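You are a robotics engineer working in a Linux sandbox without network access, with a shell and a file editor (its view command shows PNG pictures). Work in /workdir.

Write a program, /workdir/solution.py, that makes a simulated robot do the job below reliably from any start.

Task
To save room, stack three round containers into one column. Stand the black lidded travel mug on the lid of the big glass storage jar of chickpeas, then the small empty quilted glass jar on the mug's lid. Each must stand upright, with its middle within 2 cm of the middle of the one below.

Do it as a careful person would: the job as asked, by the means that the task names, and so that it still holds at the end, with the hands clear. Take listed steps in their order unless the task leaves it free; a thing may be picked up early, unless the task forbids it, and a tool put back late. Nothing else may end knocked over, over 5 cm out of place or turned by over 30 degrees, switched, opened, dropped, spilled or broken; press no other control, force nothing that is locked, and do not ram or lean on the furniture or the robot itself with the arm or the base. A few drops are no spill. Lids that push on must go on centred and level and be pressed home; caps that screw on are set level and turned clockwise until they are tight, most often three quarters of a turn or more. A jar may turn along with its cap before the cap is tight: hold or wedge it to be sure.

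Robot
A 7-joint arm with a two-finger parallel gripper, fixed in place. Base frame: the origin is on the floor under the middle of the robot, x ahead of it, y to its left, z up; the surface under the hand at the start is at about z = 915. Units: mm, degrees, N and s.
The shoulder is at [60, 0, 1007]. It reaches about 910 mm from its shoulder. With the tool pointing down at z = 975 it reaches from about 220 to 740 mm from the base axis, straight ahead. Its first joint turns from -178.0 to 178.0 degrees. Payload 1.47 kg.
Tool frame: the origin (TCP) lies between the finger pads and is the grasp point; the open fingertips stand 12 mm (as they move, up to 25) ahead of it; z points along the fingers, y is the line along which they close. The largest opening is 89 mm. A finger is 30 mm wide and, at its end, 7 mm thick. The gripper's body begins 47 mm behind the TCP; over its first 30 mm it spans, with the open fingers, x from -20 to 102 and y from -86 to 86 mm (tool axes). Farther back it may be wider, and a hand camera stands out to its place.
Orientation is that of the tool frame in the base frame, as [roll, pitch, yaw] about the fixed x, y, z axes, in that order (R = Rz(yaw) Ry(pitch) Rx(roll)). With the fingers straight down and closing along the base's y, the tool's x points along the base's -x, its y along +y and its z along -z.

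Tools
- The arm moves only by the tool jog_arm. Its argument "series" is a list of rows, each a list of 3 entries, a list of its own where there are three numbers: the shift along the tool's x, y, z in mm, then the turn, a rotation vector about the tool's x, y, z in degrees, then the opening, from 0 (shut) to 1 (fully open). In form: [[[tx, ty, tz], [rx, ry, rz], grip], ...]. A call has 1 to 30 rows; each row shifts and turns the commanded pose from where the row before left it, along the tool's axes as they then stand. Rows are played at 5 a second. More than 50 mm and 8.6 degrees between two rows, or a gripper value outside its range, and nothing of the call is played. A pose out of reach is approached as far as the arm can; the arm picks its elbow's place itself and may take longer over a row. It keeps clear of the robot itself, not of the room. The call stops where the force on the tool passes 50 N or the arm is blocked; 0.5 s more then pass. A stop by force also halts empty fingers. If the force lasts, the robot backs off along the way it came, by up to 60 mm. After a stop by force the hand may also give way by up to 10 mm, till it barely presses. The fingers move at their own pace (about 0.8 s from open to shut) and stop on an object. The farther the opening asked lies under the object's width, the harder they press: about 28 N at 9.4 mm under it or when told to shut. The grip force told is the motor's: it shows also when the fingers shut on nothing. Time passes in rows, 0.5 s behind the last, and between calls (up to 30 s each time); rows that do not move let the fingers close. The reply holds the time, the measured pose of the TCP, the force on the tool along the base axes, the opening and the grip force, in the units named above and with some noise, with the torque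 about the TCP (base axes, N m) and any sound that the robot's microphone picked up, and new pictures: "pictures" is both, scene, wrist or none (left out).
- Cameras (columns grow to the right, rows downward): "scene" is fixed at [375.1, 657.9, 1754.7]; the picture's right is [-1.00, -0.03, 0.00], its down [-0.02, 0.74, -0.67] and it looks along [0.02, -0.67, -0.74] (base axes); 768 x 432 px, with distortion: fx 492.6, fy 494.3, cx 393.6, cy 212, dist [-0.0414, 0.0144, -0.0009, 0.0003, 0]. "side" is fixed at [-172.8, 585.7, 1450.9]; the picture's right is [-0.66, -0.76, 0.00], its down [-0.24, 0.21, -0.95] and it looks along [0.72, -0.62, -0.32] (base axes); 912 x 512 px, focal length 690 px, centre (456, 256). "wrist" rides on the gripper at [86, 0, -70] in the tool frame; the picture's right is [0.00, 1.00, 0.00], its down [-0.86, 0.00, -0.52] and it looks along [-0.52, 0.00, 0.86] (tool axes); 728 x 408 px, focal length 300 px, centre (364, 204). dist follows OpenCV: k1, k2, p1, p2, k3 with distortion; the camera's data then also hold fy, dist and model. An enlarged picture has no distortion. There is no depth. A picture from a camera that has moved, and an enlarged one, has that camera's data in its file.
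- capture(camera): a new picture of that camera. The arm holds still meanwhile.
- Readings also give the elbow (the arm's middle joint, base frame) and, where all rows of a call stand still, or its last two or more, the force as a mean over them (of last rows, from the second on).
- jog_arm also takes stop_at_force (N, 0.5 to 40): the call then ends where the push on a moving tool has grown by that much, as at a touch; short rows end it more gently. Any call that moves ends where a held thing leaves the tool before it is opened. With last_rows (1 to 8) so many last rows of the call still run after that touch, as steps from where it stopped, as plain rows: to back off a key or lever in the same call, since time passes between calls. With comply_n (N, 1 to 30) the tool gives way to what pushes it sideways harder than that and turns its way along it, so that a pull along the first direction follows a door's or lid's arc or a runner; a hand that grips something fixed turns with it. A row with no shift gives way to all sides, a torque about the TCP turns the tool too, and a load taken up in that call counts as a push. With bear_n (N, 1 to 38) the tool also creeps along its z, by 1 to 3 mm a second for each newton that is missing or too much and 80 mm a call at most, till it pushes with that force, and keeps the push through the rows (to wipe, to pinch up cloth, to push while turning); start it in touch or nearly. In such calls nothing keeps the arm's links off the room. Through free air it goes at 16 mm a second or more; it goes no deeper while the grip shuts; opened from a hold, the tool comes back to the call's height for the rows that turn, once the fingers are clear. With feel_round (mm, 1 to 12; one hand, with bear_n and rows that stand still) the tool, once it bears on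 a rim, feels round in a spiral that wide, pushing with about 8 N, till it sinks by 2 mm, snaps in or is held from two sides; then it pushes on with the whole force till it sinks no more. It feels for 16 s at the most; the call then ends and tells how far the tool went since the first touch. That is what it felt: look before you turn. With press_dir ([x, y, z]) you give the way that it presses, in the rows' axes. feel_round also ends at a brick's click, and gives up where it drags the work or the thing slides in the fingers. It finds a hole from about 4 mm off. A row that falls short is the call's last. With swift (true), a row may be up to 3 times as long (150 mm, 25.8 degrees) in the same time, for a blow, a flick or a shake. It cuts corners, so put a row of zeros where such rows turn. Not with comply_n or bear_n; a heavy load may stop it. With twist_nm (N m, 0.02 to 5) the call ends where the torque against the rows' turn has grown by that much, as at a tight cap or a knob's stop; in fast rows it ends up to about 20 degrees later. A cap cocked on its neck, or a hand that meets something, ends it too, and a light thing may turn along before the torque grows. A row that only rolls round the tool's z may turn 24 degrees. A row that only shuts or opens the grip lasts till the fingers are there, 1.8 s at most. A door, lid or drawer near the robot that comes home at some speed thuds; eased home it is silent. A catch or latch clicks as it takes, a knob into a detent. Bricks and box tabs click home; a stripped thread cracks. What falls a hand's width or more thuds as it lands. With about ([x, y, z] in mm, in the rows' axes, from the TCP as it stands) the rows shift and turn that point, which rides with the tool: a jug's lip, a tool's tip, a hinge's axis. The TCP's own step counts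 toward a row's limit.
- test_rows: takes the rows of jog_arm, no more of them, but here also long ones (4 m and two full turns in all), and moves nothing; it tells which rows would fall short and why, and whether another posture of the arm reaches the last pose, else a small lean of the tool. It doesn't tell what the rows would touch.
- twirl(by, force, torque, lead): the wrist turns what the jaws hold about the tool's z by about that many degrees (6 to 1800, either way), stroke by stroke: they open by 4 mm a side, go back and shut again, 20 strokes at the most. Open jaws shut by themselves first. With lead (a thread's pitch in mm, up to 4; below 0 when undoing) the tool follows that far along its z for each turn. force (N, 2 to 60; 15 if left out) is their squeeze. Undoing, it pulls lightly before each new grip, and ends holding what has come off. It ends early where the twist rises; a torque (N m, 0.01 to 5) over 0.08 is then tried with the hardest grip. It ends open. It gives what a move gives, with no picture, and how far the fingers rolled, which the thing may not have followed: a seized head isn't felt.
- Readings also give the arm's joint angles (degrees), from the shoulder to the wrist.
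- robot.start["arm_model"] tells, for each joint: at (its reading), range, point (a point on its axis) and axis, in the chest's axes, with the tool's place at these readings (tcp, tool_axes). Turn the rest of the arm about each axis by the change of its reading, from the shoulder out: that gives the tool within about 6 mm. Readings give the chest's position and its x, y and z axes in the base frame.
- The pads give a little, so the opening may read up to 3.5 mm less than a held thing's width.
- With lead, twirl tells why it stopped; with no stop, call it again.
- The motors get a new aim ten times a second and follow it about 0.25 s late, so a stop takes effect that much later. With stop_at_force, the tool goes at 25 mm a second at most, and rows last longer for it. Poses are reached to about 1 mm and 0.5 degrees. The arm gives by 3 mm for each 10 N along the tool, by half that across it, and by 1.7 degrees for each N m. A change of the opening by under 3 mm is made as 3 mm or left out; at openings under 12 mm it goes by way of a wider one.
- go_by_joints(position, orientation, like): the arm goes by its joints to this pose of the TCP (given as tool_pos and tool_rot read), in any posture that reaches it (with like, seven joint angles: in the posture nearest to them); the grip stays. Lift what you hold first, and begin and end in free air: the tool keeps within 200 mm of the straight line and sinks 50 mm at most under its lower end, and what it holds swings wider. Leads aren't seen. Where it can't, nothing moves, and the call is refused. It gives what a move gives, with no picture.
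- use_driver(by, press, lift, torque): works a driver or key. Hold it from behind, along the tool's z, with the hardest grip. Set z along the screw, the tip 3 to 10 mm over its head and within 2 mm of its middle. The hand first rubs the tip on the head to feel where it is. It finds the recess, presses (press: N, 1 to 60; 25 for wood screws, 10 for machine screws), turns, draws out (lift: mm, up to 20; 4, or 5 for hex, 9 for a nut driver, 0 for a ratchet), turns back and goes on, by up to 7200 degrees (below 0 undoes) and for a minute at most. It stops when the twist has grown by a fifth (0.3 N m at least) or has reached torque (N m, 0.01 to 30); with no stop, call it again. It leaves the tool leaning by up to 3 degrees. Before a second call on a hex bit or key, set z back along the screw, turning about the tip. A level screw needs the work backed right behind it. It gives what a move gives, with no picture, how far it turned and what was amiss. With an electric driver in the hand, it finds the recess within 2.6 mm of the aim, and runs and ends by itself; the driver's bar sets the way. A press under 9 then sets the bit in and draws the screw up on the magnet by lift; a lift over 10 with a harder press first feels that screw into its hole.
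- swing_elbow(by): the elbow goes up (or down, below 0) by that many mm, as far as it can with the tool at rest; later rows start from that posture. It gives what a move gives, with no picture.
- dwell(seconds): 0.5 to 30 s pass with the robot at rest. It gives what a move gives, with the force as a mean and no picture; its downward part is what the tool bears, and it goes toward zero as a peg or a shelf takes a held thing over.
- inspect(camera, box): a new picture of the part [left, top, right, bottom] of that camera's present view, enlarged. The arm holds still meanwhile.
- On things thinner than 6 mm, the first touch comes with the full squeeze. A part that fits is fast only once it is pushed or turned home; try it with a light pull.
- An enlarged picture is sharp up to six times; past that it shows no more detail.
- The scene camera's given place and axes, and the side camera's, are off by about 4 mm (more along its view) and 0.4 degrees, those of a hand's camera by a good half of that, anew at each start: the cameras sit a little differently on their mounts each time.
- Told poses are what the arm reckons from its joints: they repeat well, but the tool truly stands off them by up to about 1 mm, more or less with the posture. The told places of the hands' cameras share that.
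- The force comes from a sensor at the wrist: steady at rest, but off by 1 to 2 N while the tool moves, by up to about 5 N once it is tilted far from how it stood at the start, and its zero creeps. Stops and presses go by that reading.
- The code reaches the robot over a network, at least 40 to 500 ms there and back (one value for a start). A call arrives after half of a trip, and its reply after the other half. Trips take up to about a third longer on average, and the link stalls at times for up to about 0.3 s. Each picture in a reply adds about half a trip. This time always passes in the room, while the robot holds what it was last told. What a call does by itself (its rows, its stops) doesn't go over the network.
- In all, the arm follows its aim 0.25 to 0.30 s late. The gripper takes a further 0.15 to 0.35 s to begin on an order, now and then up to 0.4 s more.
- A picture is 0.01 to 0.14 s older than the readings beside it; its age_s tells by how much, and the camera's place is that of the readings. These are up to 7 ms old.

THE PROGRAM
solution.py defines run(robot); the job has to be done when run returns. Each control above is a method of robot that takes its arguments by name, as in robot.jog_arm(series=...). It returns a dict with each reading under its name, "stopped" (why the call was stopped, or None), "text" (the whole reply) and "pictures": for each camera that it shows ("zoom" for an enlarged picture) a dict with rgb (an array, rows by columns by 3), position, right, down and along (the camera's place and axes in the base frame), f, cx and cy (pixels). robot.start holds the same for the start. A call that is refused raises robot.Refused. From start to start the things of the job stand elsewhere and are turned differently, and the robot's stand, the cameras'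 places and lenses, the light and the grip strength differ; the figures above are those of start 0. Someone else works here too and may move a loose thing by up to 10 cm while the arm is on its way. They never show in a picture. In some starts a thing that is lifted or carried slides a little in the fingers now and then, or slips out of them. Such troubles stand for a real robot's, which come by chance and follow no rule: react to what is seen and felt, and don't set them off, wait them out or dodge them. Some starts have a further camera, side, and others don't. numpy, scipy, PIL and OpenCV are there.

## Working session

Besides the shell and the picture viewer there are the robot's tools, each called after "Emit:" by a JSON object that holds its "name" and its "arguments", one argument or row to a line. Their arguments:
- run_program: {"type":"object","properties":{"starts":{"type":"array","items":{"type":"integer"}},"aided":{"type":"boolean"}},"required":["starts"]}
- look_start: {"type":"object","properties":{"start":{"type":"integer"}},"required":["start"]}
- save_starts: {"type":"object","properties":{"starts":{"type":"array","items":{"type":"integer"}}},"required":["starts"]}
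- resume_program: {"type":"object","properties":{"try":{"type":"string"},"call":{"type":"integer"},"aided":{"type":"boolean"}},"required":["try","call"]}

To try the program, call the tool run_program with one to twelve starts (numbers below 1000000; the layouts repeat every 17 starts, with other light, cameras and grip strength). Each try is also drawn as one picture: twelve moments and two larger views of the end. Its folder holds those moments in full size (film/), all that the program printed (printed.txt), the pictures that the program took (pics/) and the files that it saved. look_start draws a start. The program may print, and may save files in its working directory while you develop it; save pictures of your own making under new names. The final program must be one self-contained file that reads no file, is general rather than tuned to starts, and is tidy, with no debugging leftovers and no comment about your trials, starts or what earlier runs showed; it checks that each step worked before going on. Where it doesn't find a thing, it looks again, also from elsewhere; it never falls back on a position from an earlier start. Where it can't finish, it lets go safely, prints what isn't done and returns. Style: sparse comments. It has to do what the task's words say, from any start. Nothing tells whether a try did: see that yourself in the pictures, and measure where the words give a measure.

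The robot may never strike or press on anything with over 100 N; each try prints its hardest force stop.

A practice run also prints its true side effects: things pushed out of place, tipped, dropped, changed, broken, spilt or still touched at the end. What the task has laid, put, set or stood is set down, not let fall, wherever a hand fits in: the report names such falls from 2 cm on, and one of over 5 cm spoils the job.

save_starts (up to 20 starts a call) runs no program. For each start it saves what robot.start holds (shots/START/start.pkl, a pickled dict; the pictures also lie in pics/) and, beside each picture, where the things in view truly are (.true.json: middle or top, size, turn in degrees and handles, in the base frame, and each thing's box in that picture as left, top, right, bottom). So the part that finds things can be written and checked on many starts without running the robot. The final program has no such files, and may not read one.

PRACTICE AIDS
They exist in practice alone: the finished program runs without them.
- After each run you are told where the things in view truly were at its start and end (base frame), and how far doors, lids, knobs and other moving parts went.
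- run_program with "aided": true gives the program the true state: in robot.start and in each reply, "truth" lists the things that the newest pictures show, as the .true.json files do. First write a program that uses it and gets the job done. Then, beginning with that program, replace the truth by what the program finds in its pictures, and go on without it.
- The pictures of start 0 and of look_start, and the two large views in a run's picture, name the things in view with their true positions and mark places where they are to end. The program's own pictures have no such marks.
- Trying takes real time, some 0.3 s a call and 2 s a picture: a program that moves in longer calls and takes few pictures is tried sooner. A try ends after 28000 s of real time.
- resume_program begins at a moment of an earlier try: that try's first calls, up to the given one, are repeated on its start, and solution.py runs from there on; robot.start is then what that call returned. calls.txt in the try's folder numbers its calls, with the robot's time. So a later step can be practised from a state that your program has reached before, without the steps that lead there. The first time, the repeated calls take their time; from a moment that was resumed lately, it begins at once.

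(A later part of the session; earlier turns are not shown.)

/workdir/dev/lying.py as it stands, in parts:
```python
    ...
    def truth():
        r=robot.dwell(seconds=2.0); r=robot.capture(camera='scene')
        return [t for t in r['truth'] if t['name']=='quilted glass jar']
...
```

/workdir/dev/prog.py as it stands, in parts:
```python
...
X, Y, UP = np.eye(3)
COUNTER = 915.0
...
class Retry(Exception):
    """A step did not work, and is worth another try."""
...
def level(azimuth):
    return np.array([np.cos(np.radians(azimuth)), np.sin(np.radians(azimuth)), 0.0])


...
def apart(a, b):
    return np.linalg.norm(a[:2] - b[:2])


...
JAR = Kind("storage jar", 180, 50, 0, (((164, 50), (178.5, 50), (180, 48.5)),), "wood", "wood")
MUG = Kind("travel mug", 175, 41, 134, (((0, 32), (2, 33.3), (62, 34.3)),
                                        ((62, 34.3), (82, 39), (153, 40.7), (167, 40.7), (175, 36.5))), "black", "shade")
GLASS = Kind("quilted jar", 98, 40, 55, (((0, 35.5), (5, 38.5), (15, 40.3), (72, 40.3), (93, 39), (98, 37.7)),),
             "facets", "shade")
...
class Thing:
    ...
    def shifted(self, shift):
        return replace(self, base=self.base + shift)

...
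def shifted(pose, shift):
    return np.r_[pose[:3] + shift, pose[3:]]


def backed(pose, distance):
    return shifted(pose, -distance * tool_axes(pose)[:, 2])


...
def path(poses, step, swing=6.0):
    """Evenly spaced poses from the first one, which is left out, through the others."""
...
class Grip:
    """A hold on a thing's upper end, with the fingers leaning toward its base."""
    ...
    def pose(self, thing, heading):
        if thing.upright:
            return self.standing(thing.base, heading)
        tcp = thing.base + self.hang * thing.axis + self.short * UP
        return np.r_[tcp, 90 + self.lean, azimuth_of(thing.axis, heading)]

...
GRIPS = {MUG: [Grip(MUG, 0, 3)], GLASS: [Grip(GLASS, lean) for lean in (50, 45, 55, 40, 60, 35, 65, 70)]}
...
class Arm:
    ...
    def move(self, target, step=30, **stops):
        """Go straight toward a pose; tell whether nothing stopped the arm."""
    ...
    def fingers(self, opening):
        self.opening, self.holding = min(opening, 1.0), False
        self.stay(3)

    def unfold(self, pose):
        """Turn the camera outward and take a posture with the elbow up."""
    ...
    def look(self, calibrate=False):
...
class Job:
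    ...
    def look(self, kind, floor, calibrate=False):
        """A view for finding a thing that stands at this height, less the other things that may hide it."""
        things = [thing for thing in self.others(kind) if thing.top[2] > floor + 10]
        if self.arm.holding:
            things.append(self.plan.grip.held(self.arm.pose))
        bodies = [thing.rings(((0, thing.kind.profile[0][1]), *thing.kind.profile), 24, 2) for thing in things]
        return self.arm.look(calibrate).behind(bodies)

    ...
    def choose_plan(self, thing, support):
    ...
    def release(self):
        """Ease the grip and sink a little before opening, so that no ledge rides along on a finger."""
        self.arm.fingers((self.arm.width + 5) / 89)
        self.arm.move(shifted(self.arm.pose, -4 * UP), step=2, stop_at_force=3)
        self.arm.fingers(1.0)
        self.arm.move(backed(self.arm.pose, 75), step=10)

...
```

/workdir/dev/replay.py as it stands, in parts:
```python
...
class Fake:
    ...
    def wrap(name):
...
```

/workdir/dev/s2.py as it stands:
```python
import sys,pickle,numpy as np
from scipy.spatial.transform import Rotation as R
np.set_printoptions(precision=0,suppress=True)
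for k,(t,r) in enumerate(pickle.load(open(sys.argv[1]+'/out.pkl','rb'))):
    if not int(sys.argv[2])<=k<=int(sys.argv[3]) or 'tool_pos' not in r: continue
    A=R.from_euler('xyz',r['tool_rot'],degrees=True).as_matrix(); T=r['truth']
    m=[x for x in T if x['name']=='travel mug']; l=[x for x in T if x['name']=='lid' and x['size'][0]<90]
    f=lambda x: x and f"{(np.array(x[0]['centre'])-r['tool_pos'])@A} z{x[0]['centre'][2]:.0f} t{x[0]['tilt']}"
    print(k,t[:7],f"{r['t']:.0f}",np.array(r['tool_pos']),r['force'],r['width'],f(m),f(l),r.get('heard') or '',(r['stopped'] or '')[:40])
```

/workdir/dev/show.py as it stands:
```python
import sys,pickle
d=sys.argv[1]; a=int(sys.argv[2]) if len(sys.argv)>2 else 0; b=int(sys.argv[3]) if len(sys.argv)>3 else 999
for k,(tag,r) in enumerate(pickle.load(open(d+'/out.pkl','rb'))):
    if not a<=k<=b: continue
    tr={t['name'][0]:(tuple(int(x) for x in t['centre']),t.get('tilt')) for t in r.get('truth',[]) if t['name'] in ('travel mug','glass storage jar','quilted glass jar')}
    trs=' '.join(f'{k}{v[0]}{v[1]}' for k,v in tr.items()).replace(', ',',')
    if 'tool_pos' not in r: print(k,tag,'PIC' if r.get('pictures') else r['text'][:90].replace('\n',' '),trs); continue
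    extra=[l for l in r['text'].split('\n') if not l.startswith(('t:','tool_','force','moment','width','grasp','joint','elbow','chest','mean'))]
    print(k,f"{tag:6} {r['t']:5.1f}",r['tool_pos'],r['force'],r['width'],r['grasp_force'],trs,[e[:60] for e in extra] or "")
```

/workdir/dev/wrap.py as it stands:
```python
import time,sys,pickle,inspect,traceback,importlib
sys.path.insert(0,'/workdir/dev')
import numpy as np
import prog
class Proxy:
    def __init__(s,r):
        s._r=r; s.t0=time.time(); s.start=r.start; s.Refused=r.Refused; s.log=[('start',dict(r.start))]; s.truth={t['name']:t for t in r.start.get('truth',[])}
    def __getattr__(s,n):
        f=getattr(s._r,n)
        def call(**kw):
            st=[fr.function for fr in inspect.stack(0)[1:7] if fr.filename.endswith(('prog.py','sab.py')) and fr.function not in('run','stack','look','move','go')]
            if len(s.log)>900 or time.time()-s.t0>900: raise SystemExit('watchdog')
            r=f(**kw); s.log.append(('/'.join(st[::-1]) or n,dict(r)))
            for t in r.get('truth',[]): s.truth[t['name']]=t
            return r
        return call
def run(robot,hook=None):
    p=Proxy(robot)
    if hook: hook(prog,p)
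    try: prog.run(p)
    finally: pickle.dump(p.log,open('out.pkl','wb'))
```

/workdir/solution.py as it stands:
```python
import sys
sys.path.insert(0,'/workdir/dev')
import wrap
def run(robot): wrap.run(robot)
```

Emit:
{"name": "run_program", "arguments": {
  "starts": [66,25,3,16,47,30,62,64,115,76,36,14],
  "aided": true
}}

```text
start 66: the program ran to its end; ended at 411 s after 151 calls; force stops 0; side effects: travel mug/cap on the floor; travel mug/cap was pushed out of place; travel mug/cap came off; travel mug/cap was dropped, not set down; picture: runs/021_start66/film.png
truly, at the start (base frame, mm): travel mug middle [499.0, 372.0, 991.0], turned -7.0 degrees; glass storage jar middle [435.0, 37.0, 997.0], turned -160.0 degrees; quilted glass jar middle [413.0, -117.0, 964.0], turned -26.0 degrees; lid middle [435.0, 37.0, 1082.0], turned -160.0 degrees; lid middle [499.0, 372.0, 1075.0], turned -7.0 degrees
truly, at the end (base frame, mm): travel mug middle [495.0, 371.0, 991.0], turned -12.0 degrees; glass storage jar middle [435.0, 37.0, 997.0], turned -160.0 degrees; quilted glass jar middle [413.0, -117.0, 964.0], turned -26.0 degrees; lid middle [435.0, 37.0, 1082.0], turned -160.0 degrees
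The travel mug: it slid in the fingers.
Not done: the travel mug is not on the storage jar (every attempt failed).
Not done: the quilted jar is not on the travel mug (every attempt failed).

start 25: the program ran to its end; ended at 98 s after 59 calls; force stops 0; side effects: none; picture: runs/021_start25/film.png
truly, at the start (base frame, mm): travel mug middle [474.0, 105.0, 991.0], turned 2.0 degrees; glass storage jar middle [481.0, -10.0, 997.0], turned -6.0 degrees; quilted glass jar middle [590.0, -217.0, 964.0], turned 167.0 degrees; lid middle [481.0, -10.0, 1082.0], turned -6.0 degrees; lid middle [474.0, 105.0, 1075.0], turned 2.0 degrees
truly, at the end (base frame, mm): travel mug middle [480.0, -6.0, 1171.0], turned -10.0 degrees; glass storage jar middle [481.0, -10.0, 997.0], turned -6.0 degrees; quilted glass jar middle [481.0, -6.0, 1319.0], turned -179.0 degrees; lid middle [480.0, -6.0, 1255.0], turned -10.0 degrees; lid middle [481.0, -10.0, 1082.0], turned -6.0 degrees
truly, parts that move: kettle switch turns from 0 (shut) to 14 (open) degrees: 0 at the start, 0 to 0 on the way, 0 at the end
The travel mug stands on the storage jar, 1 mm off its middle.
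The quilted jar stands on the travel mug, 1 mm off its middle.
The column stands.

start 3: the program ran to its end; ended at 153 s after 77 calls; force stops 0; side effects: none; picture: runs/021_start3/film.png
truly, at the start (base frame, mm): travel mug middle [559.0, 124.0, 991.0], turned -19.0 degrees; glass storage jar middle [528.0, -43.0, 997.0], turned -8.0 degrees; quilted glass jar middle [472.0, -397.0, 964.0], turned -117.0 degrees; lid middle [528.0, -43.0, 1082.0], turned -8.0 degrees; lid middle [559.0, 124.0, 1075.0], turned -19.0 degrees
truly, at the end (base frame, mm): travel mug middle [528.0, -40.0, 1171.0], turned -35.0 degrees; glass storage jar middle [528.0, -43.0, 997.0], turned -8.0 degrees; quilted glass jar middle [529.0, -42.0, 1319.0], turned -82.0 degrees; lid middle [528.0, -40.0, 1255.0], turned -35.0 degrees; lid middle [528.0, -43.0, 1082.0], turned -8.0 degrees
truly, parts that move: kettle switch turns from 0 (shut) to 14 (open) degrees: 0 at the start, 0 to 0 on the way, 0 at the end
The travel mug stands on the storage jar, 1 mm off its middle.
The quilted jar: the arm was stopped on its way.
The quilted jar stands on the travel mug, 1 mm off its middle.
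The column stands.

start 16: the program ran to its end; ended at 224 s after 123 calls; force stops 0; side effects: none; picture: runs/021_start16/film.png
truly, at the start (base frame, mm): travel mug middle [500.0, 307.0, 991.0], turned 109.0 degrees; glass storage jar middle [431.0, -40.0, 997.0], turned -159.0 degrees; quilted glass jar middle [431.0, -316.0, 964.0], turned 63.0 degrees; lid middle [500.0, 307.0, 1075.0], turned 109.0 degrees; lid middle [431.0, -40.0, 1082.0], turned -159.0 degrees
truly, at the end (base frame, mm): travel mug middle [432.0, -34.0, 1171.0], turned 60.0 degrees; glass storage jar middle [431.0, -40.0, 997.0], turned -159.0 degrees; quilted glass jar middle [435.0, -32.0, 1319.0], turned 18.0 degrees; lid middle [432.0, -34.0, 1255.0], turned 60.0 degrees; lid middle [431.0, -40.0, 1082.0], turned -159.0 degrees
truly, parts that move: top drawer slides from 0 (shut) to 575 (open) mm: 0 at the start, 0 to 0 on the way, 0 at the end; kettle switch turns from 0 (shut) to 14 (open) degrees: 0 at the start, 0 to 0 on the way, 0 at the end; kettle lid turns from 0 (shut) to 82 (open) degrees: -0 at the start, -0 to -0 on the way, -0 at the end; spray bottle trigger turns from 0 (shut) to 20 (open) degrees: -0 at the start, -0 to -0 on the way, -0 at the end
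The travel mug stands on the storage jar, 3 mm off its middle.
The quilted jar: it is no longer where it was seen.
The quilted jar: the arm was stopped on its way.
The quilted jar stands on the travel mug, 2 mm off its middle.
The column stands.

start 47: the program ran to its end; ended at 101 s after 59 calls; force stops 0; side effects: none; picture: runs/021_start47/film.png
truly, at the start (base frame, mm): travel mug middle [424.0, 248.0, 991.0], turned 24.0 degrees; glass storage jar middle [651.0, -41.0, 997.0], turned 12.0 degrees; quilted glass jar middle [413.0, -51.0, 964.0], turned 151.0 degrees; lid middle [651.0, -41.0, 1082.0], turned 12.0 degrees; lid middle [424.0, 248.0, 1075.0], turned 24.0 degrees
truly, at the end (base frame, mm): travel mug middle [651.0, -39.0, 1171.0], turned 9.0 degrees; glass storage jar middle [651.0, -41.0, 997.0], turned 12.0 degrees; quilted glass jar middle [653.0, -39.0, 1319.0], turned 99.0 degrees; lid middle [651.0, -39.0, 1255.0], turned 9.0 degrees
truly, parts that move: top drawer slides from 0 (shut) to 575 (open) mm: 0 at the start, 0 to 0 on the way, 0 at the end; spray bottle trigger turns from 0 (shut) to 20 (open) degrees: -0 at the start, -0 to -0 on the way, -0 at the end
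The travel mug stands on the storage jar, 1 mm off its middle.
The quilted jar stands on the travel mug, 1 mm off its middle.
The column stands.

start 30: the program ran to its end; ended at 118 s after 70 calls; force stops 0; side effects: none; picture: runs/021_start30/film.png
truly, at the start (base frame, mm): travel mug middle [424.0, 248.0, 991.0], turned 24.0 degrees; glass storage jar middle [651.0, -41.0, 997.0], turned 12.0 degrees; quilted glass jar middle [413.0, -51.0, 964.0], turned 151.0 degrees; lid middle [424.0, 248.0, 1075.0], turned 24.0 degrees; lid middle [651.0, -41.0, 1082.0], turned 12.0 degrees
truly, at the end (base frame, mm): travel mug middle [652.0, -39.0, 1171.0], turned 6.0 degrees; glass storage jar middle [651.0, -41.0, 997.0], turned 12.0 degrees; quilted glass jar middle [652.0, -38.0, 1319.0], turned 134.0 degrees; lid middle [652.0, -39.0, 1255.0], turned 6.0 degrees
truly, parts that move: top drawer slides from 0 (shut) to 575 (open) mm: 0 at the start, 0 to 0 on the way, 0 at the end; spray bottle trigger turns from 0 (shut) to 20 (open) degrees: -0 at the start, -0 to -0 on the way, -0 at the end
The travel mug stands on the storage jar, 1 mm off its middle.
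The quilted jar: it is no longer where it was seen.
The quilted jar stands on the travel mug, 0 mm off its middle.
The column stands.

start 62: the program crashed; ended at 275 s after 442 calls; force stops 0; side effects: quilted jar tipped; quilted jar was dropped, not set down; picture: runs/021_start62/film.png
truly, at the start (base frame, mm): travel mug middle [378.0, 351.0, 991.0], turned -128.0 degrees; glass storage jar middle [474.0, 53.0, 997.0], turned 100.0 degrees; quilted glass jar middle [499.0, -293.0, 964.0], turned 14.0 degrees; lid middle [474.0, 53.0, 1082.0], turned 100.0 degrees; lid middle [378.0, 351.0, 1075.0], turned -128.0 degrees
truly, at the end (base frame, mm): travel mug middle [472.0, 57.0, 1171.0], turned -166.0 degrees; glass storage jar middle [474.0, 53.0, 997.0], turned 100.0 degrees; quilted glass jar middle [562.0, -443.0, 954.0], turned 144.0 degrees; kettle lid middle [888.0, -448.0, 1130.0], turned to -0.0 degrees (shut 0.0, open 82.0); side plate middle [675.0, -515.0, 925.0], turned -90.0 degrees
truly, parts that move: top drawer slides from 0 (shut) to 575 (open) mm: 0 at the start, 0 to 0 on the way, 0 at the end; kettle switch turns from 0 (shut) to 14 (open) degrees: 0 at the start, 0 to 0 on the way, 0 at the end; kettle lid turns from 0 (shut) to 82 (open) degrees: -0 at the start, -0 to -0 on the way, -0 at the end
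The travel mug stands on the storage jar, 3 mm off its middle.
The quilted jar: it slipped out of the fingers.
The quilted jar: no free way leads to it.
The quilted jar: no free way leads to it.
The quilted jar: no free way leads to it.
The quilted jar: no free way leads to it.
The quilted jar: no free way leads to it.
watchdog

start 64: the program ran to its end; ended at 291 s after 145 calls; force stops 0; side effects: quilted jar broken; quilted jar was dropped, not set down; picture: runs/021_start64/film.png
truly, at the start (base frame, mm): travel mug middle [424.0, 248.0, 991.0], turned 24.0 degrees; glass storage jar middle [651.0, -41.0, 997.0], turned 12.0 degrees; quilted glass jar middle [413.0, -51.0, 964.0], turned 151.0 degrees; lid middle [651.0, -41.0, 1082.0], turned 12.0 degrees; lid middle [424.0, 248.0, 1075.0], turned 24.0 degrees
truly, at the end (base frame, mm): travel mug middle [653.0, -37.0, 1171.0], turned 10.0 degrees; glass storage jar middle [651.0, -41.0, 997.0], turned 12.0 degrees; quilted glass jar middle [8145.0, 1318.0, -59999.0], turned 114.0 degrees
truly, parts that move: spray bottle trigger turns from 0 (shut) to 20 (open) degrees: -0 at the start, -0 to -0 on the way, -0 at the end
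The travel mug stands on the storage jar, 1 mm off its middle.
The quilted jar: the arm was stopped on its way.
The quilted jar: it is no longer where it was seen.
The quilted jar: it is no longer where it was seen.
The quilted jar: the arm was stopped on its way.
Not done: the quilted jar is not on the travel mug (the quilted jar was not found).

start 115: the program ran to its end; ended at 134 s after 69 calls; force stops 0; side effects: none; picture: runs/021_start115/film.png
truly, at the start (base frame, mm): travel mug middle [424.0, 248.0, 991.0], turned 24.0 degrees; glass storage jar middle [651.0, -41.0, 997.0], turned 12.0 degrees; quilted glass jar middle [413.0, -51.0, 964.0], turned 151.0 degrees; lid middle [424.0, 248.0, 1075.0], turned 24.0 degrees; lid middle [651.0, -41.0, 1082.0], turned 12.0 degrees
truly, at the end (base frame, mm): travel mug middle [653.0, -41.0, 1171.0], turned 15.0 degrees; glass storage jar middle [651.0, -41.0, 997.0], turned 12.0 degrees; quilted glass jar middle [653.0, -41.0, 1319.0], turned 166.0 degrees; lid middle [653.0, -41.0, 1255.0], turned 15.0 degrees
truly, parts that move: top drawer slides from 0 (shut) to 575 (open) mm: 0 at the start, 0 to 0 on the way, 0 at the end; spray bottle trigger turns from 0 (shut) to 20 (open) degrees: -0 at the start, -0 to -0 on the way, -0 at the end
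The travel mug stands on the storage jar, 1 mm off its middle.
The quilted jar: it is no longer where it was seen.
The quilted jar stands on the travel mug, 1 mm off its middle.
The column stands.

start 76: the program ran to its end; ended at 102 s after 59 calls; force stops 0; side effects: none; picture: runs/021_start76/film.png
truly, at the start (base frame, mm): travel mug middle [474.0, 105.0, 991.0], turned 2.0 degrees; glass storage jar middle [481.0, -10.0, 997.0], turned -6.0 degrees; quilted glass jar middle [590.0, -217.0, 964.0], turned 167.0 degrees; lid middle [481.0, -10.0, 1082.0], turned -6.0 degrees; lid middle [474.0, 105.0, 1075.0], turned 2.0 degrees
truly, at the end (base frame, mm): travel mug middle [482.0, -11.0, 1171.0], turned -9.0 degrees; glass storage jar middle [481.0, -10.0, 997.0], turned -6.0 degrees; quilted glass jar middle [482.0, -12.0, 1319.0], turned -172.0 degrees; lid middle [482.0, -11.0, 1255.0], turned -9.0 degrees; lid middle [481.0, -10.0, 1082.0], turned -6.0 degrees
truly, parts that move: kettle switch turns from 0 (shut) to 14 (open) degrees: 0 at the start, 0 to 0 on the way, 0 at the end; kettle lid turns from 0 (shut) to 82 (open) degrees: -0 at the start, -0 to -0 on the way, -0 at the end
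The travel mug stands on the storage jar, 1 mm off its middle.
The quilted jar stands on the travel mug, 1 mm off its middle.
The column stands.

start 36: the program ran to its end; ended at 127 s after 58 calls; force stops 0; side effects: none; picture: runs/021_start36/film.png
truly, at the start (base frame, mm): travel mug middle [516.0, 251.0, 991.0], turned 31.0 degrees; glass storage jar middle [510.0, -57.0, 997.0], turned -81.0 degrees; quilted glass jar middle [611.0, -388.0, 964.0], turned -70.0 degrees; lid middle [510.0, -57.0, 1082.0], turned -81.0 degrees; lid middle [516.0, 251.0, 1075.0], turned 31.0 degrees
truly, at the end (base frame, mm): travel mug middle [507.0, -48.0, 1171.0], turned -1.0 degrees; glass storage jar middle [510.0, -57.0, 997.0], turned -81.0 degrees; quilted glass jar middle [508.0, -50.0, 1319.0], turned -36.0 degrees; lid middle [507.0, -48.0, 1255.0], turned -1.0 degrees; lid middle [510.0, -57.0, 1082.0], turned -81.0 degrees
truly, parts that move: kettle switch turns from 0 (shut) to 14 (open) degrees: 0 at the start, 0 to 0 on the way, 0 at the end; kettle lid turns from 0 (shut) to 82 (open) degrees: -0 at the start, -0 to -0 on the way, -0 at the end
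The travel mug stands on the storage jar, 7 mm off its middle.
The quilted jar stands on the travel mug, 0 mm off its middle.
The column stands.

start 14: the program ran to its end; ended at 153 s after 72 calls; force stops 0; side effects: none; picture: runs/021_start14/film.png
truly, at the start (base frame, mm): travel mug middle [517.0, 187.0, 991.0], turned 44.0 degrees; glass storage jar middle [669.0, 2.0, 997.0], turned 152.0 degrees; quilted glass jar middle [548.0, -189.0, 964.0], turned 132.0 degrees; lid middle [517.0, 187.0, 1075.0], turned 44.0 degrees; lid middle [669.0, 2.0, 1082.0], turned 152.0 degrees
truly, at the end (base frame, mm): travel mug middle [672.0, 2.0, 1171.0], turned 41.0 degrees; glass storage jar middle [669.0, 2.0, 997.0], turned 152.0 degrees; quilted glass jar middle [673.0, 1.0, 1319.0], turned 148.0 degrees; lid middle [672.0, 2.0, 1255.0], turned 41.0 degrees
truly, parts that move: spray bottle trigger turns from 0 (shut) to 20 (open) degrees: -0 at the start, -0 to -0 on the way, -0 at the end; kettle switch turns from 0 (shut) to 14 (open) degrees: 0 at the start, 0 to 0 on the way, 0 at the end
The travel mug stands on the storage jar, 2 mm off its middle.
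The quilted jar: it is no longer where it was seen.
The quilted jar stands on the travel mug, 0 mm off its middle.
The column stands.
```

```bash
cd /workdir; cp solution.py dev/aided_solution.py; cp dev/prog.py solution.py; python3 dev/s2.py runs/021_start66 8 45 | cut -c1-200
```

```text
8 pick 12 [ 350.    0. 1330.] [0.2, -0.1, 0.2] 88.9 [-128. -372.  348.] z991 t0 []  
9 pick 16 [ 394.  362. 1330.] [0.2, -0.4, 0.1] 88.9 [-339.   -1.  105.] z991 t0 [-255.   -1.  105.] z1075 t0  
10 pick 19 [ 394.  362. 1049.] [-0.1, -0.1, -0.1] 88.9 [-59.   0. 106.] z991 t0 [ 25.   0. 106.] z1075 t0  
12 pick 20 [ 436.  365. 1049.] [-0.2, -0.3, 0.3] 88.9 [-58.  -1.  64.] z991 t0 [26. -1. 63.] z1075 t0  
14 pick 23 [ 498.  371. 1048.] [0.3, 0.0, -0.4] 88.9 [-57.  -1.   1.] z991 t0 [27. -1.  1.] z1075 t0  
15 pick/fi 25 [ 498.  371. 1048.] [-0.2, 0.1, 0.0] 79.2 [-56.  -0.   1.] z992 t0 [27. -0.  1.] z1075 t0  
16 pick 29 [ 498.  371. 1179.] [0.4, 0.1, -0.4] 74.4 [-188.   -1.   -1.] z991 t0 [ 2. -2.  0.] z1181 t35 pop 
17 free_ha 34 [ 498.  371. 1085.] [0.4, 0.4, 1.7] 74.4 [-93.   0.  -1.] z992 t1 [ 2. -2.  0.] z1087 t35  stopped in row 26: the force on the tool
18 free_ha 36 [ 498.  372. 1085.] [0.4, 0.3, 1.2] 74.4 [-93.   0.  -1.] z992 t1 [ 2. -1.  0.] z1087 t35  stopped in row 4: the force on the tool 
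19 free_ha 37 [ 498.  371. 1085.] [0.4, 0.4, 0.7] 74.4 [-93.  -0.  -1.] z992 t1 [ 2. -1.  0.] z1087 t35  stopped in row 3: the force on the tool 
20 free_ha 39 [ 498.  371. 1085.] [-0.1, 0.2, 0.1] 79.2 [-93.  -1.  -1.] z992 t0 [ 2. -4.  0.] z1087 t33  
21 free_ha 40 [ 498.  371. 1083.] [-0.2, 0.3, 0.5] 79.2 [-91.  -1.  -1.] z992 t0 [ 3. -4.  0.] z1086 t31  stopped in row 2: the force on the tool 
22 free_ha 42 [ 498.  370. 1083.] [0.1, -0.1, -0.2] 88.9 [-92.  -2.  -1.] z991 t0 [ 2. -9. -0.] z1085 t31  
23 free_ha 44 [ 423.  363. 1083.] [0.3, -0.5, 0.2] 88.9 [-92.  -1.  74.] z991 t0 [-0. -7. 71.] z1083 t25  
24 free_ha 47 [ 394.  362. 1330.] [0.1, -0.5, 0.1] 88.9 [-339.   -2.  104.] z991 t0 [-247.   -8.  100.] z1083 t25  
26 find 50 [ 314.   26. 1329.] [-0.1, 0.0, -0.2] 88.9 [ -86. -326.  392.] z991 t0 []  
29 press_l 55 [ 491.  367. 1332.] [-0.1, -0.2, 0.0] 88.9 [-215.   -2.  265.] z991 t0 [-155.   -8.  196.] z1083 t25  
30 press_l 58 [ 492.  367. 1332.] [0.0, -0.1, 0.3] 0.0 [-213.   -1.  266.] z991 t0 [-153.   -8.  196.] z1083 t25  
31 press_l 64 [ 491.  366. 1182.] [-0.3, -0.4, 0.6] 0.0 [-117.    0.  151.] z991 t0 [-57.  -7.  82.] z1083 t25  
32 press_l 67 [ 491.  369. 1144.] [0.0, -0.5, 0.4] 0.0 [-93.   2. 121.] z991 t0 [-33.  -5.  51.] z1083 t25  
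33 press_l 73 [ 490.  368. 1128.] [-0.8, -0.3, 2.6] 0.0 [-84.   4. 106.] z992 t0 [-22.  -5.  40.] z1083 t24  stopped in row 27: the force on the tool
34 press_l 90 [ 491.  362. 1125.] [0.9, 0.9, 7.7] 0.0 [-83.   1. 104.] z992 t0 [-20.  -9.  39.] z1083 t25  
35 press_l 93 [ 491.  362. 1124.] [0.3, -0.3, 0.4] 88.9 [-82.   1. 106.] z991 t0 [-20. -19.  40.] z1083 t0  
36 press_l 95 [ 492.  369. 1324.] [-0.4, -0.1, 0.1] 88.9 [-206.   -0.  262.] z991 t0 [-147.  -17.  191.] z1083 t0  
38 find 99 [ 315.   23. 1329.] [-0.2, 0.3, 0.0] 88.9 [ -88. -327.  394.] z991 t0 []  
41 press_l 105 [ 492.  369. 1330.] [-0.4, -0.3, -0.1] 88.9 [-211.   -0.  264.] z991 t0 [-152.  -17.  194.] z1083 t0  
42 press_l 108 [ 492.  370. 1329.] [-0.5, 0.4, 0.5] 0.0 [-211.    1.  264.] z991 t0 [-152.  -16.  193.] z1083 t0  
43 press_l 114 [ 492.  370. 1184.] [-0.2, 0.0, 0.1] 0.0 [-119.    3.  152.] z991 t0 [-60. -15.  81.] z1083 t0  
44 press_l 117 [ 492.  370. 1144.] [-0.1, -0.1, 0.1] 0.0 [-94.   2. 121.] z991 t0 [-34. -15.  51.] z1083 t0  
45 press_l 123 [ 493.  367. 1121.] [1.8, -2.6, 18.1] 0.0 [-80.  -7. 100.] z993 t4 [-17. -23.  33.] z1085 t28  
```

Emit:
{"name": "run_program", "arguments": {
  "starts": [200,201,202]
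}}

```text
start 200: the program ran to its end; ended at 150 s after 95 calls; force stops 0; side effects: none; picture: runs/022_start200/film.png
truly, at the start (base frame, mm): travel mug middle [424.0, 248.0, 991.0], turned 24.0 degrees; glass storage jar middle [651.0, -41.0, 997.0], turned 12.0 degrees; quilted glass jar middle [413.0, -51.0, 964.0], turned 151.0 degrees; lid middle [424.0, 248.0, 1075.0], turned 24.0 degrees; lid middle [651.0, -41.0, 1082.0], turned 12.0 degrees
truly, at the end (base frame, mm): travel mug middle [651.0, -40.0, 1171.0], turned 10.0 degrees; glass storage jar middle [651.0, -41.0, 997.0], turned 12.0 degrees; quilted glass jar middle [652.0, -38.0, 1319.0], turned 149.0 degrees; lid middle [651.0, -40.0, 1255.0], turned 10.0 degrees
truly, parts that move: spray bottle trigger turns from 0 (shut) to 20 (open) degrees: -0 at the start, -0 to -0 on the way, -0 at the end
The travel mug stands on the storage jar, 1 mm off its middle.
The quilted jar: it is no longer where it was seen.
The quilted jar: it slid in the fingers.
The quilted jar stands on the travel mug, 1 mm off its middle.
The column stands.

start 201: the program ran to its end; ended at 108 s after 59 calls; force stops 0; side effects: none; picture: runs/022_start201/film.png
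truly, at the start (base frame, mm): travel mug middle [517.0, 187.0, 991.0], turned 44.0 degrees; glass storage jar middle [669.0, 2.0, 997.0], turned 152.0 degrees; quilted glass jar middle [548.0, -189.0, 964.0], turned 132.0 degrees; lid middle [517.0, 187.0, 1075.0], turned 44.0 degrees; lid middle [669.0, 2.0, 1082.0], turned 152.0 degrees
truly, at the end (base frame, mm): travel mug middle [666.0, 6.0, 1171.0], turned 37.0 degrees; glass storage jar middle [669.0, 2.0, 997.0], turned 152.0 degrees; quilted glass jar middle [666.0, 2.0, 1319.0], turned 154.0 degrees; lid middle [666.0, 6.0, 1255.0], turned 37.0 degrees
truly, parts that move: spray bottle trigger turns from 0 (shut) to 20 (open) degrees: -0 at the start, -0 to -0 on the way, -0 at the end; kettle switch turns from 0 (shut) to 14 (open) degrees: 0 at the start, 0 to 0 on the way, 0 at the end
The travel mug stands on the storage jar, 1 mm off its middle.
The quilted jar stands on the travel mug, 2 mm off its middle.
The column stands.

start 202: the program ran to its end; ended at 105 s after 59 calls; force stops 0; side effects: none; picture: runs/022_start202/film.png
truly, at the start (base frame, mm): travel mug middle [499.0, 372.0, 991.0], turned -7.0 degrees; glass storage jar middle [435.0, 37.0, 997.0], turned -160.0 degrees; quilted glass jar middle [413.0, -117.0, 964.0], turned -26.0 degrees; lid middle [435.0, 37.0, 1082.0], turned -160.0 degrees; lid middle [499.0, 372.0, 1075.0], turned -7.0 degrees
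truly, at the end (base frame, mm): travel mug middle [435.0, 39.0, 1171.0], turned -56.0 degrees; glass storage jar middle [435.0, 37.0, 997.0], turned -160.0 degrees; quilted glass jar middle [436.0, 39.0, 1319.0], turned -46.0 degrees; lid middle [435.0, 39.0, 1255.0], turned -56.0 degrees; lid middle [435.0, 37.0, 1082.0], turned -160.0 degrees
The travel mug stands on the storage jar, 0 mm off its middle.
The quilted jar stands on the travel mug, 1 mm off its middle.
The column stands.
```

```bash
cd /workdir; cp dev/aided_solution.py solution.py; python3 dev/show.py runs/021_start64 28 125 | grep -v reaches | cut -c1-230
```

```text
28 place/release  58.4 [590.0, 4.3, 1227.5] [-0.1, -1.1, 0.2] 88.8 0.1 t(653,-37,1171)0 g(651,-41,997)0 q(413,-51,964)0 
29 place/track PIC t(653,-37,1171)0 g(651,-41,997)0 q(413,-51,964)0
30 place   61.5 [508.9, -29.9, 1330.8] [0.1, -1.0, 0.1] 88.8 0.1 t(653,-37,1171)0 g(651,-41,997)0 q(413,-51,964)0 
31 find PIC t(653,-37,1171)0 g(651,-41,997)0 q(413,-51,964)0
32 find PIC t(653,-37,1171)0 g(651,-41,997)0 q(413,-51,964)0
35 pick    64.5 [509.0, -29.8, 1330.5] [0.3, -0.9, 0.2] 88.8 0.1 t(653,-37,1171)0 g(651,-41,997)0 q(413,-51,964)0 
36 pick    67.3 [367.3, -94.1, 1390.0] [0.3, -0.1, 0.0] 88.8 0.0 t(653,-37,1171)0 g(651,-41,997)0 q(413,-51,964)0 
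37 pick    70.3 [368.5, -94.1, 1066.7] [0.3, 0.0, 0.3] 88.8 0.0 t(653,-37,1171)0 g(651,-41,997)0 q(413,-51,964)0 
38 pick/track PIC t(653,-37,1171)0 g(651,-41,997)0 q(413,-51,964)0
39 pick    72.0 [383.5, -78.0, 1036.0] [0.2, -0.1, 0.3] 88.8 0.1 t(653,-37,1171)0 g(651,-41,997)0 q(413,-51,964)0 
40 pick/track PIC t(653,-37,1171)0 g(651,-41,997)0 q(413,-51,964)0
41 pick    75.7 [413.8, -51.1, 989.9] [-0.1, -0.3, 0.2] 88.8 0.1 t(653,-37,1171)0 g(651,-41,997)0 q(413,-51,964)0 
42 pick/fingers/stay  78.3 [413.4, -51.1, 990.1] [0.5, -0.3, 0.2] 79.6 27.5 t(653,-37,1171)0 g(651,-41,997)0 q(413,-51,964)0 
43 pick    81.3 [412.9, -51.9, 1107.8] [0.4, -0.3, 0.3] 66.5 2.0 t(653,-37,1171)0 g(651,-41,997)0 q(384,-147,959)83 ['stopped in row 12: the held thing left the tool; the command']
44 free_hand/put_back/set_down  86.9 [413.3, -51.3, 1014.2] [0.3, 0.1, 0.3] 0.0 22.7 t(653,-37,1171)0 g(651,-41,997)0 q(380,-160,955)89 
45 free_hand/fingers/stay  89.3 [413.3, -51.3, 1014.4] [0.3, 0.0, 0.4] 88.8 0.0 t(653,-37,1171)0 g(651,-41,997)0 q(380,-160,955)89 
46 free_hand  94.1 [367.6, -93.1, 1390.1] [0.4, -0.4, -0.2] 88.8 0.0 t(653,-37,1171)0 g(651,-41,997)0 q(380,-160,955)89 
47 find PIC t(653,-37,1171)0 g(651,-41,997)0 q(380,-160,955)89
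48 find PIC t(653,-37,1171)0 g(651,-41,997)0 q(380,-160,955)89
49 find    99.1 [269.1, -31.0, 1390.3] [0.2, -0.5, 0.0] 88.8 0.2 t(653,-37,1171)0 g(651,-41,997)0 q(380,-160,955)89 
50 find PIC t(653,-37,1171)0 g(651,-41,997)0 q(380,-160,955)89
51 find   102.3 [342.7, 0.4, 1389.7] [-0.1, -0.6, 0.5] 88.8 0.1 t(653,-37,1171)0 g(651,-41,997)0 q(380,-160,955)89 
52 find PIC t(653,-37,1171)0 g(651,-41,997)0 q(380,-160,955)89
53 find   106.4 [365.4, -180.9, 1389.1] [-0.1, -0.6, 0.1] 88.8 0.1 t(653,-37,1171)0 g(651,-41,997)0 q(380,-160,955)89 
54 find PIC t(653,-37,1171)0 g(651,-41,997)0 q(380,-160,955)89
55 find   111.5 [363.3, 180.4, 1391.3] [0.4, -0.4, 0.4] 88.8 0.2 t(653,-37,1171)0 g(651,-41,997)0 q(380,-160,955)89 
56 find PIC t(653,-37,1171)0 g(651,-41,997)0 q(380,-160,955)89
57 find   116.4 [506.0, -96.9, 1390.8] [0.1, -0.4, -0.1] 88.8 0.0 t(653,-37,1171)0 g(651,-41,997)0 q(380,-160,955)89 
58 find PIC t(653,-37,1171)0 g(651,-41,997)0 q(380,-160,955)89
59 find   120.7 [506.1, 97.0, 1389.1] [0.2, -0.5, 0.2] 88.8 0.1 t(653,-37,1171)0 g(651,-41,997)0 q(380,-160,955)89 
60 find PIC t(653,-37,1171)0 g(651,-41,997)0 q(380,-160,955)89
61 find   126.5 [305.9, -317.3, 1388.8] [0.1, -0.8, -0.2] 88.8 0.0 t(653,-37,1171)0 g(651,-41,997)0 q(380,-160,955)89 
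62 find PIC t(653,-37,1171)0 g(651,-41,997)0 q(380,-160,955)89
63 find/examine 130.7 [346.9, -145.2, 1330.7] [-0.4, -0.5, 0.1] 88.8 0.2 t(653,-37,1171)0 g(651,-41,997)0 q(380,-160,955)89 
64 find/examine/zoom PIC t(653,-37,1171)0 g(651,-41,997)0 q(380,-160,955)89
65 find/examine/zoom PIC t(653,-37,1171)0 g(651,-41,997)0 q(380,-160,955)89
68 pick   133.5 [347.0, -145.6, 1330.7] [0.1, -0.6, 0.3] 88.8 0.1 t(653,-37,1171)0 g(651,-41,997)0 q(380,-160,955)89 
69 pick   136.0 [434.6, -189.2, 1390.8] [-0.3, -1.0, 0.2] 88.8 0.1 t(653,-37,1171)0 g(651,-41,997)0 q(380,-160,955)89 
70 pick   138.4 [435.4, -188.0, 1299.7] [0.2, -0.5, 0.2] 88.8 0.1 t(653,-37,1171)0 g(651,-41,997)0 q(380,-160,955)89 
71 pick   140.4 [435.0, -189.5, 1130.3] [-0.1, -0.1, -0.2] 88.8 0.0 t(653,-37,1171)0 g(651,-41,997)0 q(380,-160,955)89 
72 pick   144.0 [435.7, -187.8, 1129.8] [0.0, 0.0, 0.1] 88.8 0.1 t(653,-37,1171)0 g(651,-41,997)0 q(380,-160,955)89 
73 pick   145.7 [369.5, -197.7, 1056.6] [-0.2, -0.1, 0.2] 88.8 0.0 t(653,-37,1171)0 g(651,-41,997)0 q(380,-160,955)89 
74 pick/track PIC t(653,-37,1171)0 g(651,-41,997)0 q(380,-160,955)89
75 free_hand 147.3 [371.0, -198.5, 1055.6] [-0.1, 0.1, 0.0] 88.8 0.0 t(653,-37,1171)0 g(651,-41,997)0 q(380,-160,955)89 
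76 free_hand 149.2 [435.3, -188.4, 1130.9] [-0.2, -0.1, -0.1] 88.8 0.0 t(653,-37,1171)0 g(651,-41,997)0 q(380,-160,955)89 
77 free_hand 152.8 [435.6, -188.5, 1128.8] [0.0, -0.2, 0.0] 88.8 0.0 t(653,-37,1171)0 g(651,-41,997)0 q(380,-160,955)89 
78 free_hand 155.4 [434.5, -187.2, 1300.7] [-0.1, -0.7, -0.1] 88.8 0.0 t(653,-37,1171)0 g(651,-41,997)0 q(380,-160,955)89 
79 free_hand 157.8 [436.4, -189.4, 1389.2] [-0.2, -1.0, 0.5] 88.8 0.0 t(653,-37,1171)0 g(651,-41,997)0 q(380,-160,955)89 
80 find PIC t(653,-37,1171)0 g(651,-41,997)0 q(380,-160,955)89
81 find PIC t(653,-37,1171)0 g(651,-41,997)0 q(380,-160,955)89
82 find   163.2 [250.0, -96.1, 1388.9] [-0.1, -0.8, 0.2] 88.8 0.0 t(653,-37,1171)0 g(651,-41,997)0 q(380,-160,955)89 
83 find PIC t(653,-37,1171)0 g(651,-41,997)0 q(380,-160,955)89
84 find/examine 167.7 [345.9, -142.6, 1330.4] [-0.2, -0.6, 0.2] 88.8 0.1 t(653,-37,1171)0 g(651,-41,997)0 q(380,-160,955)89 
85 find/examine/zoom PIC t(653,-37,1171)0 g(651,-41,997)0 q(380,-160,955)89
86 find/examine/zoom PIC t(653,-37,1171)0 g(651,-41,997)0 q(380,-160,955)89
89 pick   170.7 [345.9, -142.6, 1330.4] [-0.4, -0.7, 0.3] 88.8 0.0 t(653,-37,1171)0 g(651,-41,997)0 q(380,-160,955)89 
90 pick   173.1 [435.2, -188.6, 1390.0] [-0.4, -0.9, 0.3] 88.8 0.1 t(653,-37,1171)0 g(651,-41,997)0 q(380,-160,955)89 
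91 pick   176.2 [436.2, -189.7, 1299.5] [-0.1, -0.6, 0.2] 88.8 0.1 t(653,-37,1171)0 g(651,-41,997)0 q(380,-160,955)89 
92 pick   178.4 [434.7, -187.9, 1130.4] [-0.2, -0.2, 0.2] 88.8 0.1 t(653,-37,1171)0 g(651,-41,997)0 q(380,-160,955)89 
93 pick   182.0 [435.7, -189.1, 1130.3] [-0.1, -0.4, 0.4] 88.8 0.0 t(653,-37,1171)0 g(651,-41,997)0 q(380,-160,955)89 
94 pick   183.8 [370.2, -197.6, 1056.0] [-0.1, -0.3, 0.3] 88.8 0.1 t(653,-37,1171)0 g(651,-41,997)0 q(380,-160,955)89 
95 pick/track PIC t(653,-37,1171)0 g(651,-41,997)0 q(380,-160,955)89
96 free_hand 185.4 [370.9, -198.9, 1056.0] [-0.3, 0.0, 0.3] 88.8 0.1 t(653,-37,1171)0 g(651,-41,997)0 q(380,-160,955)89 
97 free_hand 187.2 [434.7, -187.8, 1130.2] [-0.5, 0.0, 0.3] 88.8 0.2 t(653,-37,1171)0 g(651,-41,997)0 q(380,-160,955)89 
98 free_hand 190.8 [435.3, -190.0, 1129.9] [-0.3, -0.2, 0.6] 88.8 0.0 t(653,-37,1171)0 g(651,-41,997)0 q(380,-160,955)89 
99 free_hand 193.4 [435.4, -187.8, 1300.7] [-0.3, 0.0, 0.3] 88.8 0.1 t(653,-37,1171)0 g(651,-41,997)0 q(380,-160,955)89 
100 free_hand 195.8 [435.2, -189.1, 1390.0] [-0.4, -1.2, 0.8] 88.8 0.0 t(653,-37,1171)0 g(651,-41,997)0 q(380,-160,955)89 
101 find PIC t(653,-37,1171)0 g(651,-41,997)0 q(380,-160,955)89
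102 find PIC t(653,-37,1171)0 g(651,-41,997)0 q(380,-160,955)89
103 find   200.4 [248.5, -95.5, 1388.4] [-0.1, -0.6, 0.2] 88.8 0.0 t(653,-37,1171)0 g(651,-41,997)0 q(380,-160,955)89 
104 find PIC t(653,-37,1171)0 g(651,-41,997)0 q(380,-160,955)89
105 find/examine 204.1 [348.1, -145.4, 1330.1] [-0.4, -0.9, 0.5] 88.8 0.1 t(653,-37,1171)0 g(651,-41,997)0 q(380,-160,955)89 
106 find/examine/zoom PIC t(653,-37,1171)0 g(651,-41,997)0 q(380,-160,955)89
107 find/examine/zoom PIC t(653,-37,1171)0 g(651,-41,997)0 q(380,-160,955)89
110 pick   207.0 [348.1, -145.1, 1329.8] [-0.4, -0.6, 0.4] 88.8 0.1 t(653,-37,1171)0 g(651,-41,997)0 q(380,-160,955)89 
111 pick   209.4 [434.3, -188.8, 1390.5] [-0.3, -1.2, 0.5] 88.8 0.1 t(653,-37,1171)0 g(651,-41,997)0 q(380,-160,955)89 
112 pick   211.8 [435.7, -188.3, 1300.7] [-0.3, -0.9, 0.4] 88.8 0.1 t(653,-37,1171)0 g(651,-41,997)0 q(380,-160,955)89 
113 pick   214.0 [434.0, -189.3, 1129.2] [-0.1, 0.0, 0.4] 88.8 0.1 t(653,-37,1171)0 g(651,-41,997)0 q(380,-160,955)89 
114 pick   217.6 [436.1, -188.7, 1130.5] [-0.2, -0.3, 0.7] 88.8 0.1 t(653,-37,1171)0 g(651,-41,997)0 q(380,-160,955)89 
115 pick   219.4 [369.8, -198.1, 1056.5] [0.0, -0.2, 0.5] 88.8 0.1 t(653,-37,1171)0 g(651,-41,997)0 q(380,-160,955)89 
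116 pick/track PIC t(653,-37,1171)0 g(651,-41,997)0 q(380,-160,955)89
117 pick   221.2 [371.3, -185.9, 1017.6] [0.0, -0.3, 0.4] 88.8 0.1 t(653,-37,1171)0 g(651,-41,997)0 q(380,-160,955)89 
118 pick/track PIC t(653,-37,1171)0 g(651,-41,997)0 q(380,-160,955)89
119 pick   225.0 [377.7, -169.9, 959.7] [-0.1, -0.4, 0.4] 88.8 0.0 t(653,-37,1171)0 g(651,-41,997)0 q(380,-160,955)89 
120 pick/fingers/stay 227.0 [377.4, -169.8, 959.7] [-0.1, -0.2, 0.8] 80.0 27.6 t(653,-37,1171)0 g(651,-41,997)0 q(381,-160,954)89 
121 pick   230.2 [376.6, -170.4, 1077.7] [-0.1, -0.2, 0.4] 62.8 2.2 t(653,-37,1171)0 g(651,-41,997)0 q(8145,1318,-59999)89 ['heard: crash', 'stopped in row 13: the held thing left the tool; the command']
122 free_hand/put_back/set_down 235.9 [376.4, -170.5, 982.9] [0.1, -0.3, 0.5] 0.0 22.6 t(653,-37,1171)0 g(651,-41,997)0 q(8145,1318,-59999)89 
123 free_hand/fingers/stay 238.3 [376.5, -170.4, 983.1] [-0.1, -0.2, 0.6] 88.8 0.1 t(653,-37,1171)0 g(651,-41,997)0 q(8145,1318,-59999)89 
124 free_hand 240.7 [435.7, -188.5, 1130.3] [-0.4, -0.1, 0.0] 88.8 0.1 t(653,-37,1171)0 g(651,-41,997)0 q(8145,1318,-59999)89 
125 free_hand 244.3 [435.9, -189.3, 1129.7] [-0.2, -0.4, 0.5] 88.8 0.1 t(653,-37,1171)0 g(651,-41,997)0 q(8145,1318,-59999)89 
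```

```bash
cd /workdir; python3 dev/show.py runs/021_start62 36 62 | cut -c1-260
```

```text
36 pick    68.9 [444.6, -256.2, 1066.1] [-0.2, -0.1, 0.2] 88.8 0.2 t(472,57,1171)0 g(474,53,997)0 q(499,-293,964)0 
37 pick/track PIC t(472,57,1171)0 g(474,53,997)0 q(499,-293,964)0
38 pick    70.5 [465.5, -270.9, 1035.3] [-0.6, -0.1, 0.0] 88.8 0.0 t(472,57,1171)0 g(474,53,997)0 q(499,-293,964)0 
39 pick/track PIC t(472,57,1171)0 g(474,53,997)0 q(499,-293,964)0
40 pick    74.2 [498.1, -292.1, 990.5] [-0.3, -0.3, 0.2] 88.8 0.1 t(472,57,1171)0 g(474,53,997)0 q(499,-293,964)0 
41 pick/fingers/stay  76.2 [497.8, -292.1, 990.7] [-0.5, -0.5, 2.8] 79.2 27.9 t(472,57,1171)0 g(474,53,997)0 q(499,-293,964)0 
42 pick    79.7 [498.9, -292.6, 1118.9] [-0.3, -0.2, -1.7] 78.4 26.1 t(472,57,1171)0 g(474,53,997)0 q(500,-293,1092)0 
43 pick/held_well PIC t(472,57,1171)0 g(474,53,997)0 q(499,-293,1092)0
44 pick/withdraw  81.9 [475.9, -277.6, 1232.1] [0.1, -0.2, 0.6] 45.6 2.0 t(472,57,1171)0 g(474,53,997)0 q(537,-248,976)31 ['heard: thud', 'stopped in row 5: the held thing left the tool; the commande']
45 free_hand/fingers/stay  84.5 [475.8, -277.4, 1232.1] [-0.2, -0.3, 0.2] 88.8 0.0 t(472,57,1171)0 g(474,53,997)0 q(547,-432,955)89 
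46 free_hand  87.2 [444.2, -255.8, 1390.5] [-0.3, -0.3, 0.0] 88.8 0.0 t(472,57,1171)0 g(474,53,997)0 q(562,-443,954)90 
47 find PIC t(472,57,1171)0 g(474,53,997)0 q(562,-443,954)90
48 find    90.8 [382.6, 44.7, 1389.8] [-0.3, -0.2, 0.3] 88.8 0.0 t(472,57,1171)0 g(474,53,997)0 q(562,-443,954)90 
49 find PIC t(472,57,1171)0 g(474,53,997)0 q(562,-443,954)90
50 find PIC t(472,57,1171)0 g(474,53,997)0 q(562,-443,954)90
51 find    95.7 [379.8, -212.7, 1388.8] [0.1, -0.2, -0.1] 88.8 0.0 t(472,57,1171)0 g(474,53,997)0 q(562,-443,954)90 
52 find PIC t(472,57,1171)0 g(474,53,997)0 q(562,-443,954)90
53 find/examine 100.4 [519.8, -403.8, 1335.0] [-0.3, -0.1, 0.5] 88.8 0.1 t(472,57,1171)0 g(474,53,997)0 q(562,-443,954)90 ['out of reach, approached as far as the arm can: row 9 (row 9']
54 find/examine/zoom PIC t(472,57,1171)0 g(474,53,997)0 q(562,-443,954)90
55 find/examine/zoom PIC t(472,57,1171)0 g(474,53,997)0 q(562,-443,954)90
56 pick/choose_plan/reaches every row is in reach t(472,57,1171)0 g(474,53,997)0 q(562,-443,954)90
57 pick/choose_plan/reaches would fall short: row 6, 7, 8 (row 6: the arm is stretched; short by 35.0 mm and 2.0 degre t(472,57,1171)0 g(474,53,997)0 q(562,-443,954)90
58 pick/choose_plan/reaches would fall short: row 6, 7, 8 (row 6: the arm is stretched; short by 35.0 mm and 2.0 degre t(472,57,1171)0 g(474,53,997)0 q(562,-443,954)90
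59 pick/choose_plan/reaches would fall short: row 6, 7, 8 (row 6: the arm is stretched; short by 37.0 mm and 2.0 degre t(472,57,1171)0 g(474,53,997)0 q(562,-443,954)90
60 pick/choose_plan/reaches would fall short: row 6, 7, 8 (row 6: the arm is stretched; short by 37.0 mm and 2.0 degre t(472,57,1171)0 g(474,53,997)0 q(562,-443,954)90
61 pick/choose_plan/reaches would fall short: row 8, 9, 10 (row 8: the arm is stretched; short by 44.0 mm and 2.0 degr t(472,57,1171)0 g(474,53,997)0 q(562,-443,954)90
62 pick/choose_plan/reaches would fall short: row 8, 9, 10 (row 8: the arm is stretched; short by 44.0 mm and 2.0 degr t(472,57,1171)0 g(474,53,997)0 q(562,-443,954)90
```

```bash
cd /workdir; cat > dev/slips.py <<'E'
import sys,pickle
sys.path.insert(0,'/workdir/dev')
import numpy as np, prog, wrap
from prog import *
def run(robot,lean=50,short=0,squeeze=None,cycles=18,kind=GLASS,hold=None,pics=False):
    robot=wrap.Proxy(robot); job=Job(robot); a=job.arm
    name='quilted glass jar' if kind is GLASS else 'travel mug'
    grip=Grip(kind,lean,short)
    if hold: grip.__dict__['hang']=hold
    prog.GRIPS[kind]=[grip]
    def th(k,n): return Thing(k,np.r_[robot.truth[n]['centre'][:2],COUNTER],UP)
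    a.unfold(np.array([350.0,0,1330,46,0]))
    for k,n in (JAR,'glass storage jar'),(MUG,'travel mug'),(GLASS,'quilted glass jar'): job.known[k]=th(k,n)
    try: plan=job.choose_plan(job.known[kind],Thing(MUG,job.known[JAR].top,UP) if kind is GLASS else job.known[JAR])
    except Retry: print('R no plan'); return
    a.move(plan.route[0]); a.move(backed(plan.grasp,100)); a.look(True); robot.capture(camera='scene')
    home=job.known[kind].base; ev=[]; f=0
    for c in range(cycles):
        t=robot.truth[name]
        if t['tilt']>20 or apart(np.array(t['centre']),home)>130 or t['centre'][2]<900: break
        g=plan.grip.pose(th(kind,name),plan.grasp[4])
        a.move(backed(g,70))
        g=plan.grip.pose(th(kind,name),plan.grasp[4]); a.move(g,step=20)
        a.fingers(0.0 if squeeze is None else (79.5-squeeze)/89); a.holding=True; f=robot.log[-1][1]['grasp_force']
        c0=np.array(robot.truth[name]['centre'])-a.pose[:3]
        try:
            for dz,step in (130,10),(260,30):
                if not a.move(shifted(g,dz*UP),step=step): raise Retry()
                if robot.truth[name]['centre'][2]-a.pose[2]-c0[2]<-70: raise Retry()
                if dz==130: robot.capture(camera='wrist') if pics else robot.dwell(seconds=0.5)
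                d=np.array(robot.truth[name]['centre'])-a.pose[:3]-c0
                if d[2]<-12 or a.lid_loose: break
            if np.linalg.norm(d)>2.4: ev.append(f"{c}:s{-d[2]:.0f}t{robot.truth[name]['tilt']}")
            if a.lid_loose: ev.append('POP'); break
            a.move(shifted(g,(20-d[2])*UP),step=30); a.move(shifted(g,(1-d[2])*UP),step=6)
        except Retry:
            z=a.pose[2]-g[2]; a.holding=False; robot.dwell(seconds=2.0); t=robot.truth[name]
            d=np.array(t['centre'])-g[:3]
            ev.append(f"{c}:OUT{z:.0f}({d@level(g[4]):.0f},{d@level(g[4]+90):.0f})t{t['tilt']}"+('POP' if a.lid_loose else ''))
            if a.lid_loose: break
        if kind is MUG and a.holding: job.release()
        else: a.fingers(1.0); a.move(backed(a.pose,70))
    pickle.dump(robot.log,open('out.pkl','wb'))
    print('R',f,c+1,' '.join(ev))
E
cat > solution.py <<'E'
import sys
sys.path.insert(0,'/workdir/dev')
import slips
def run(robot): slips.run(robot,pics=True)
E
```

```text
(no output)
```

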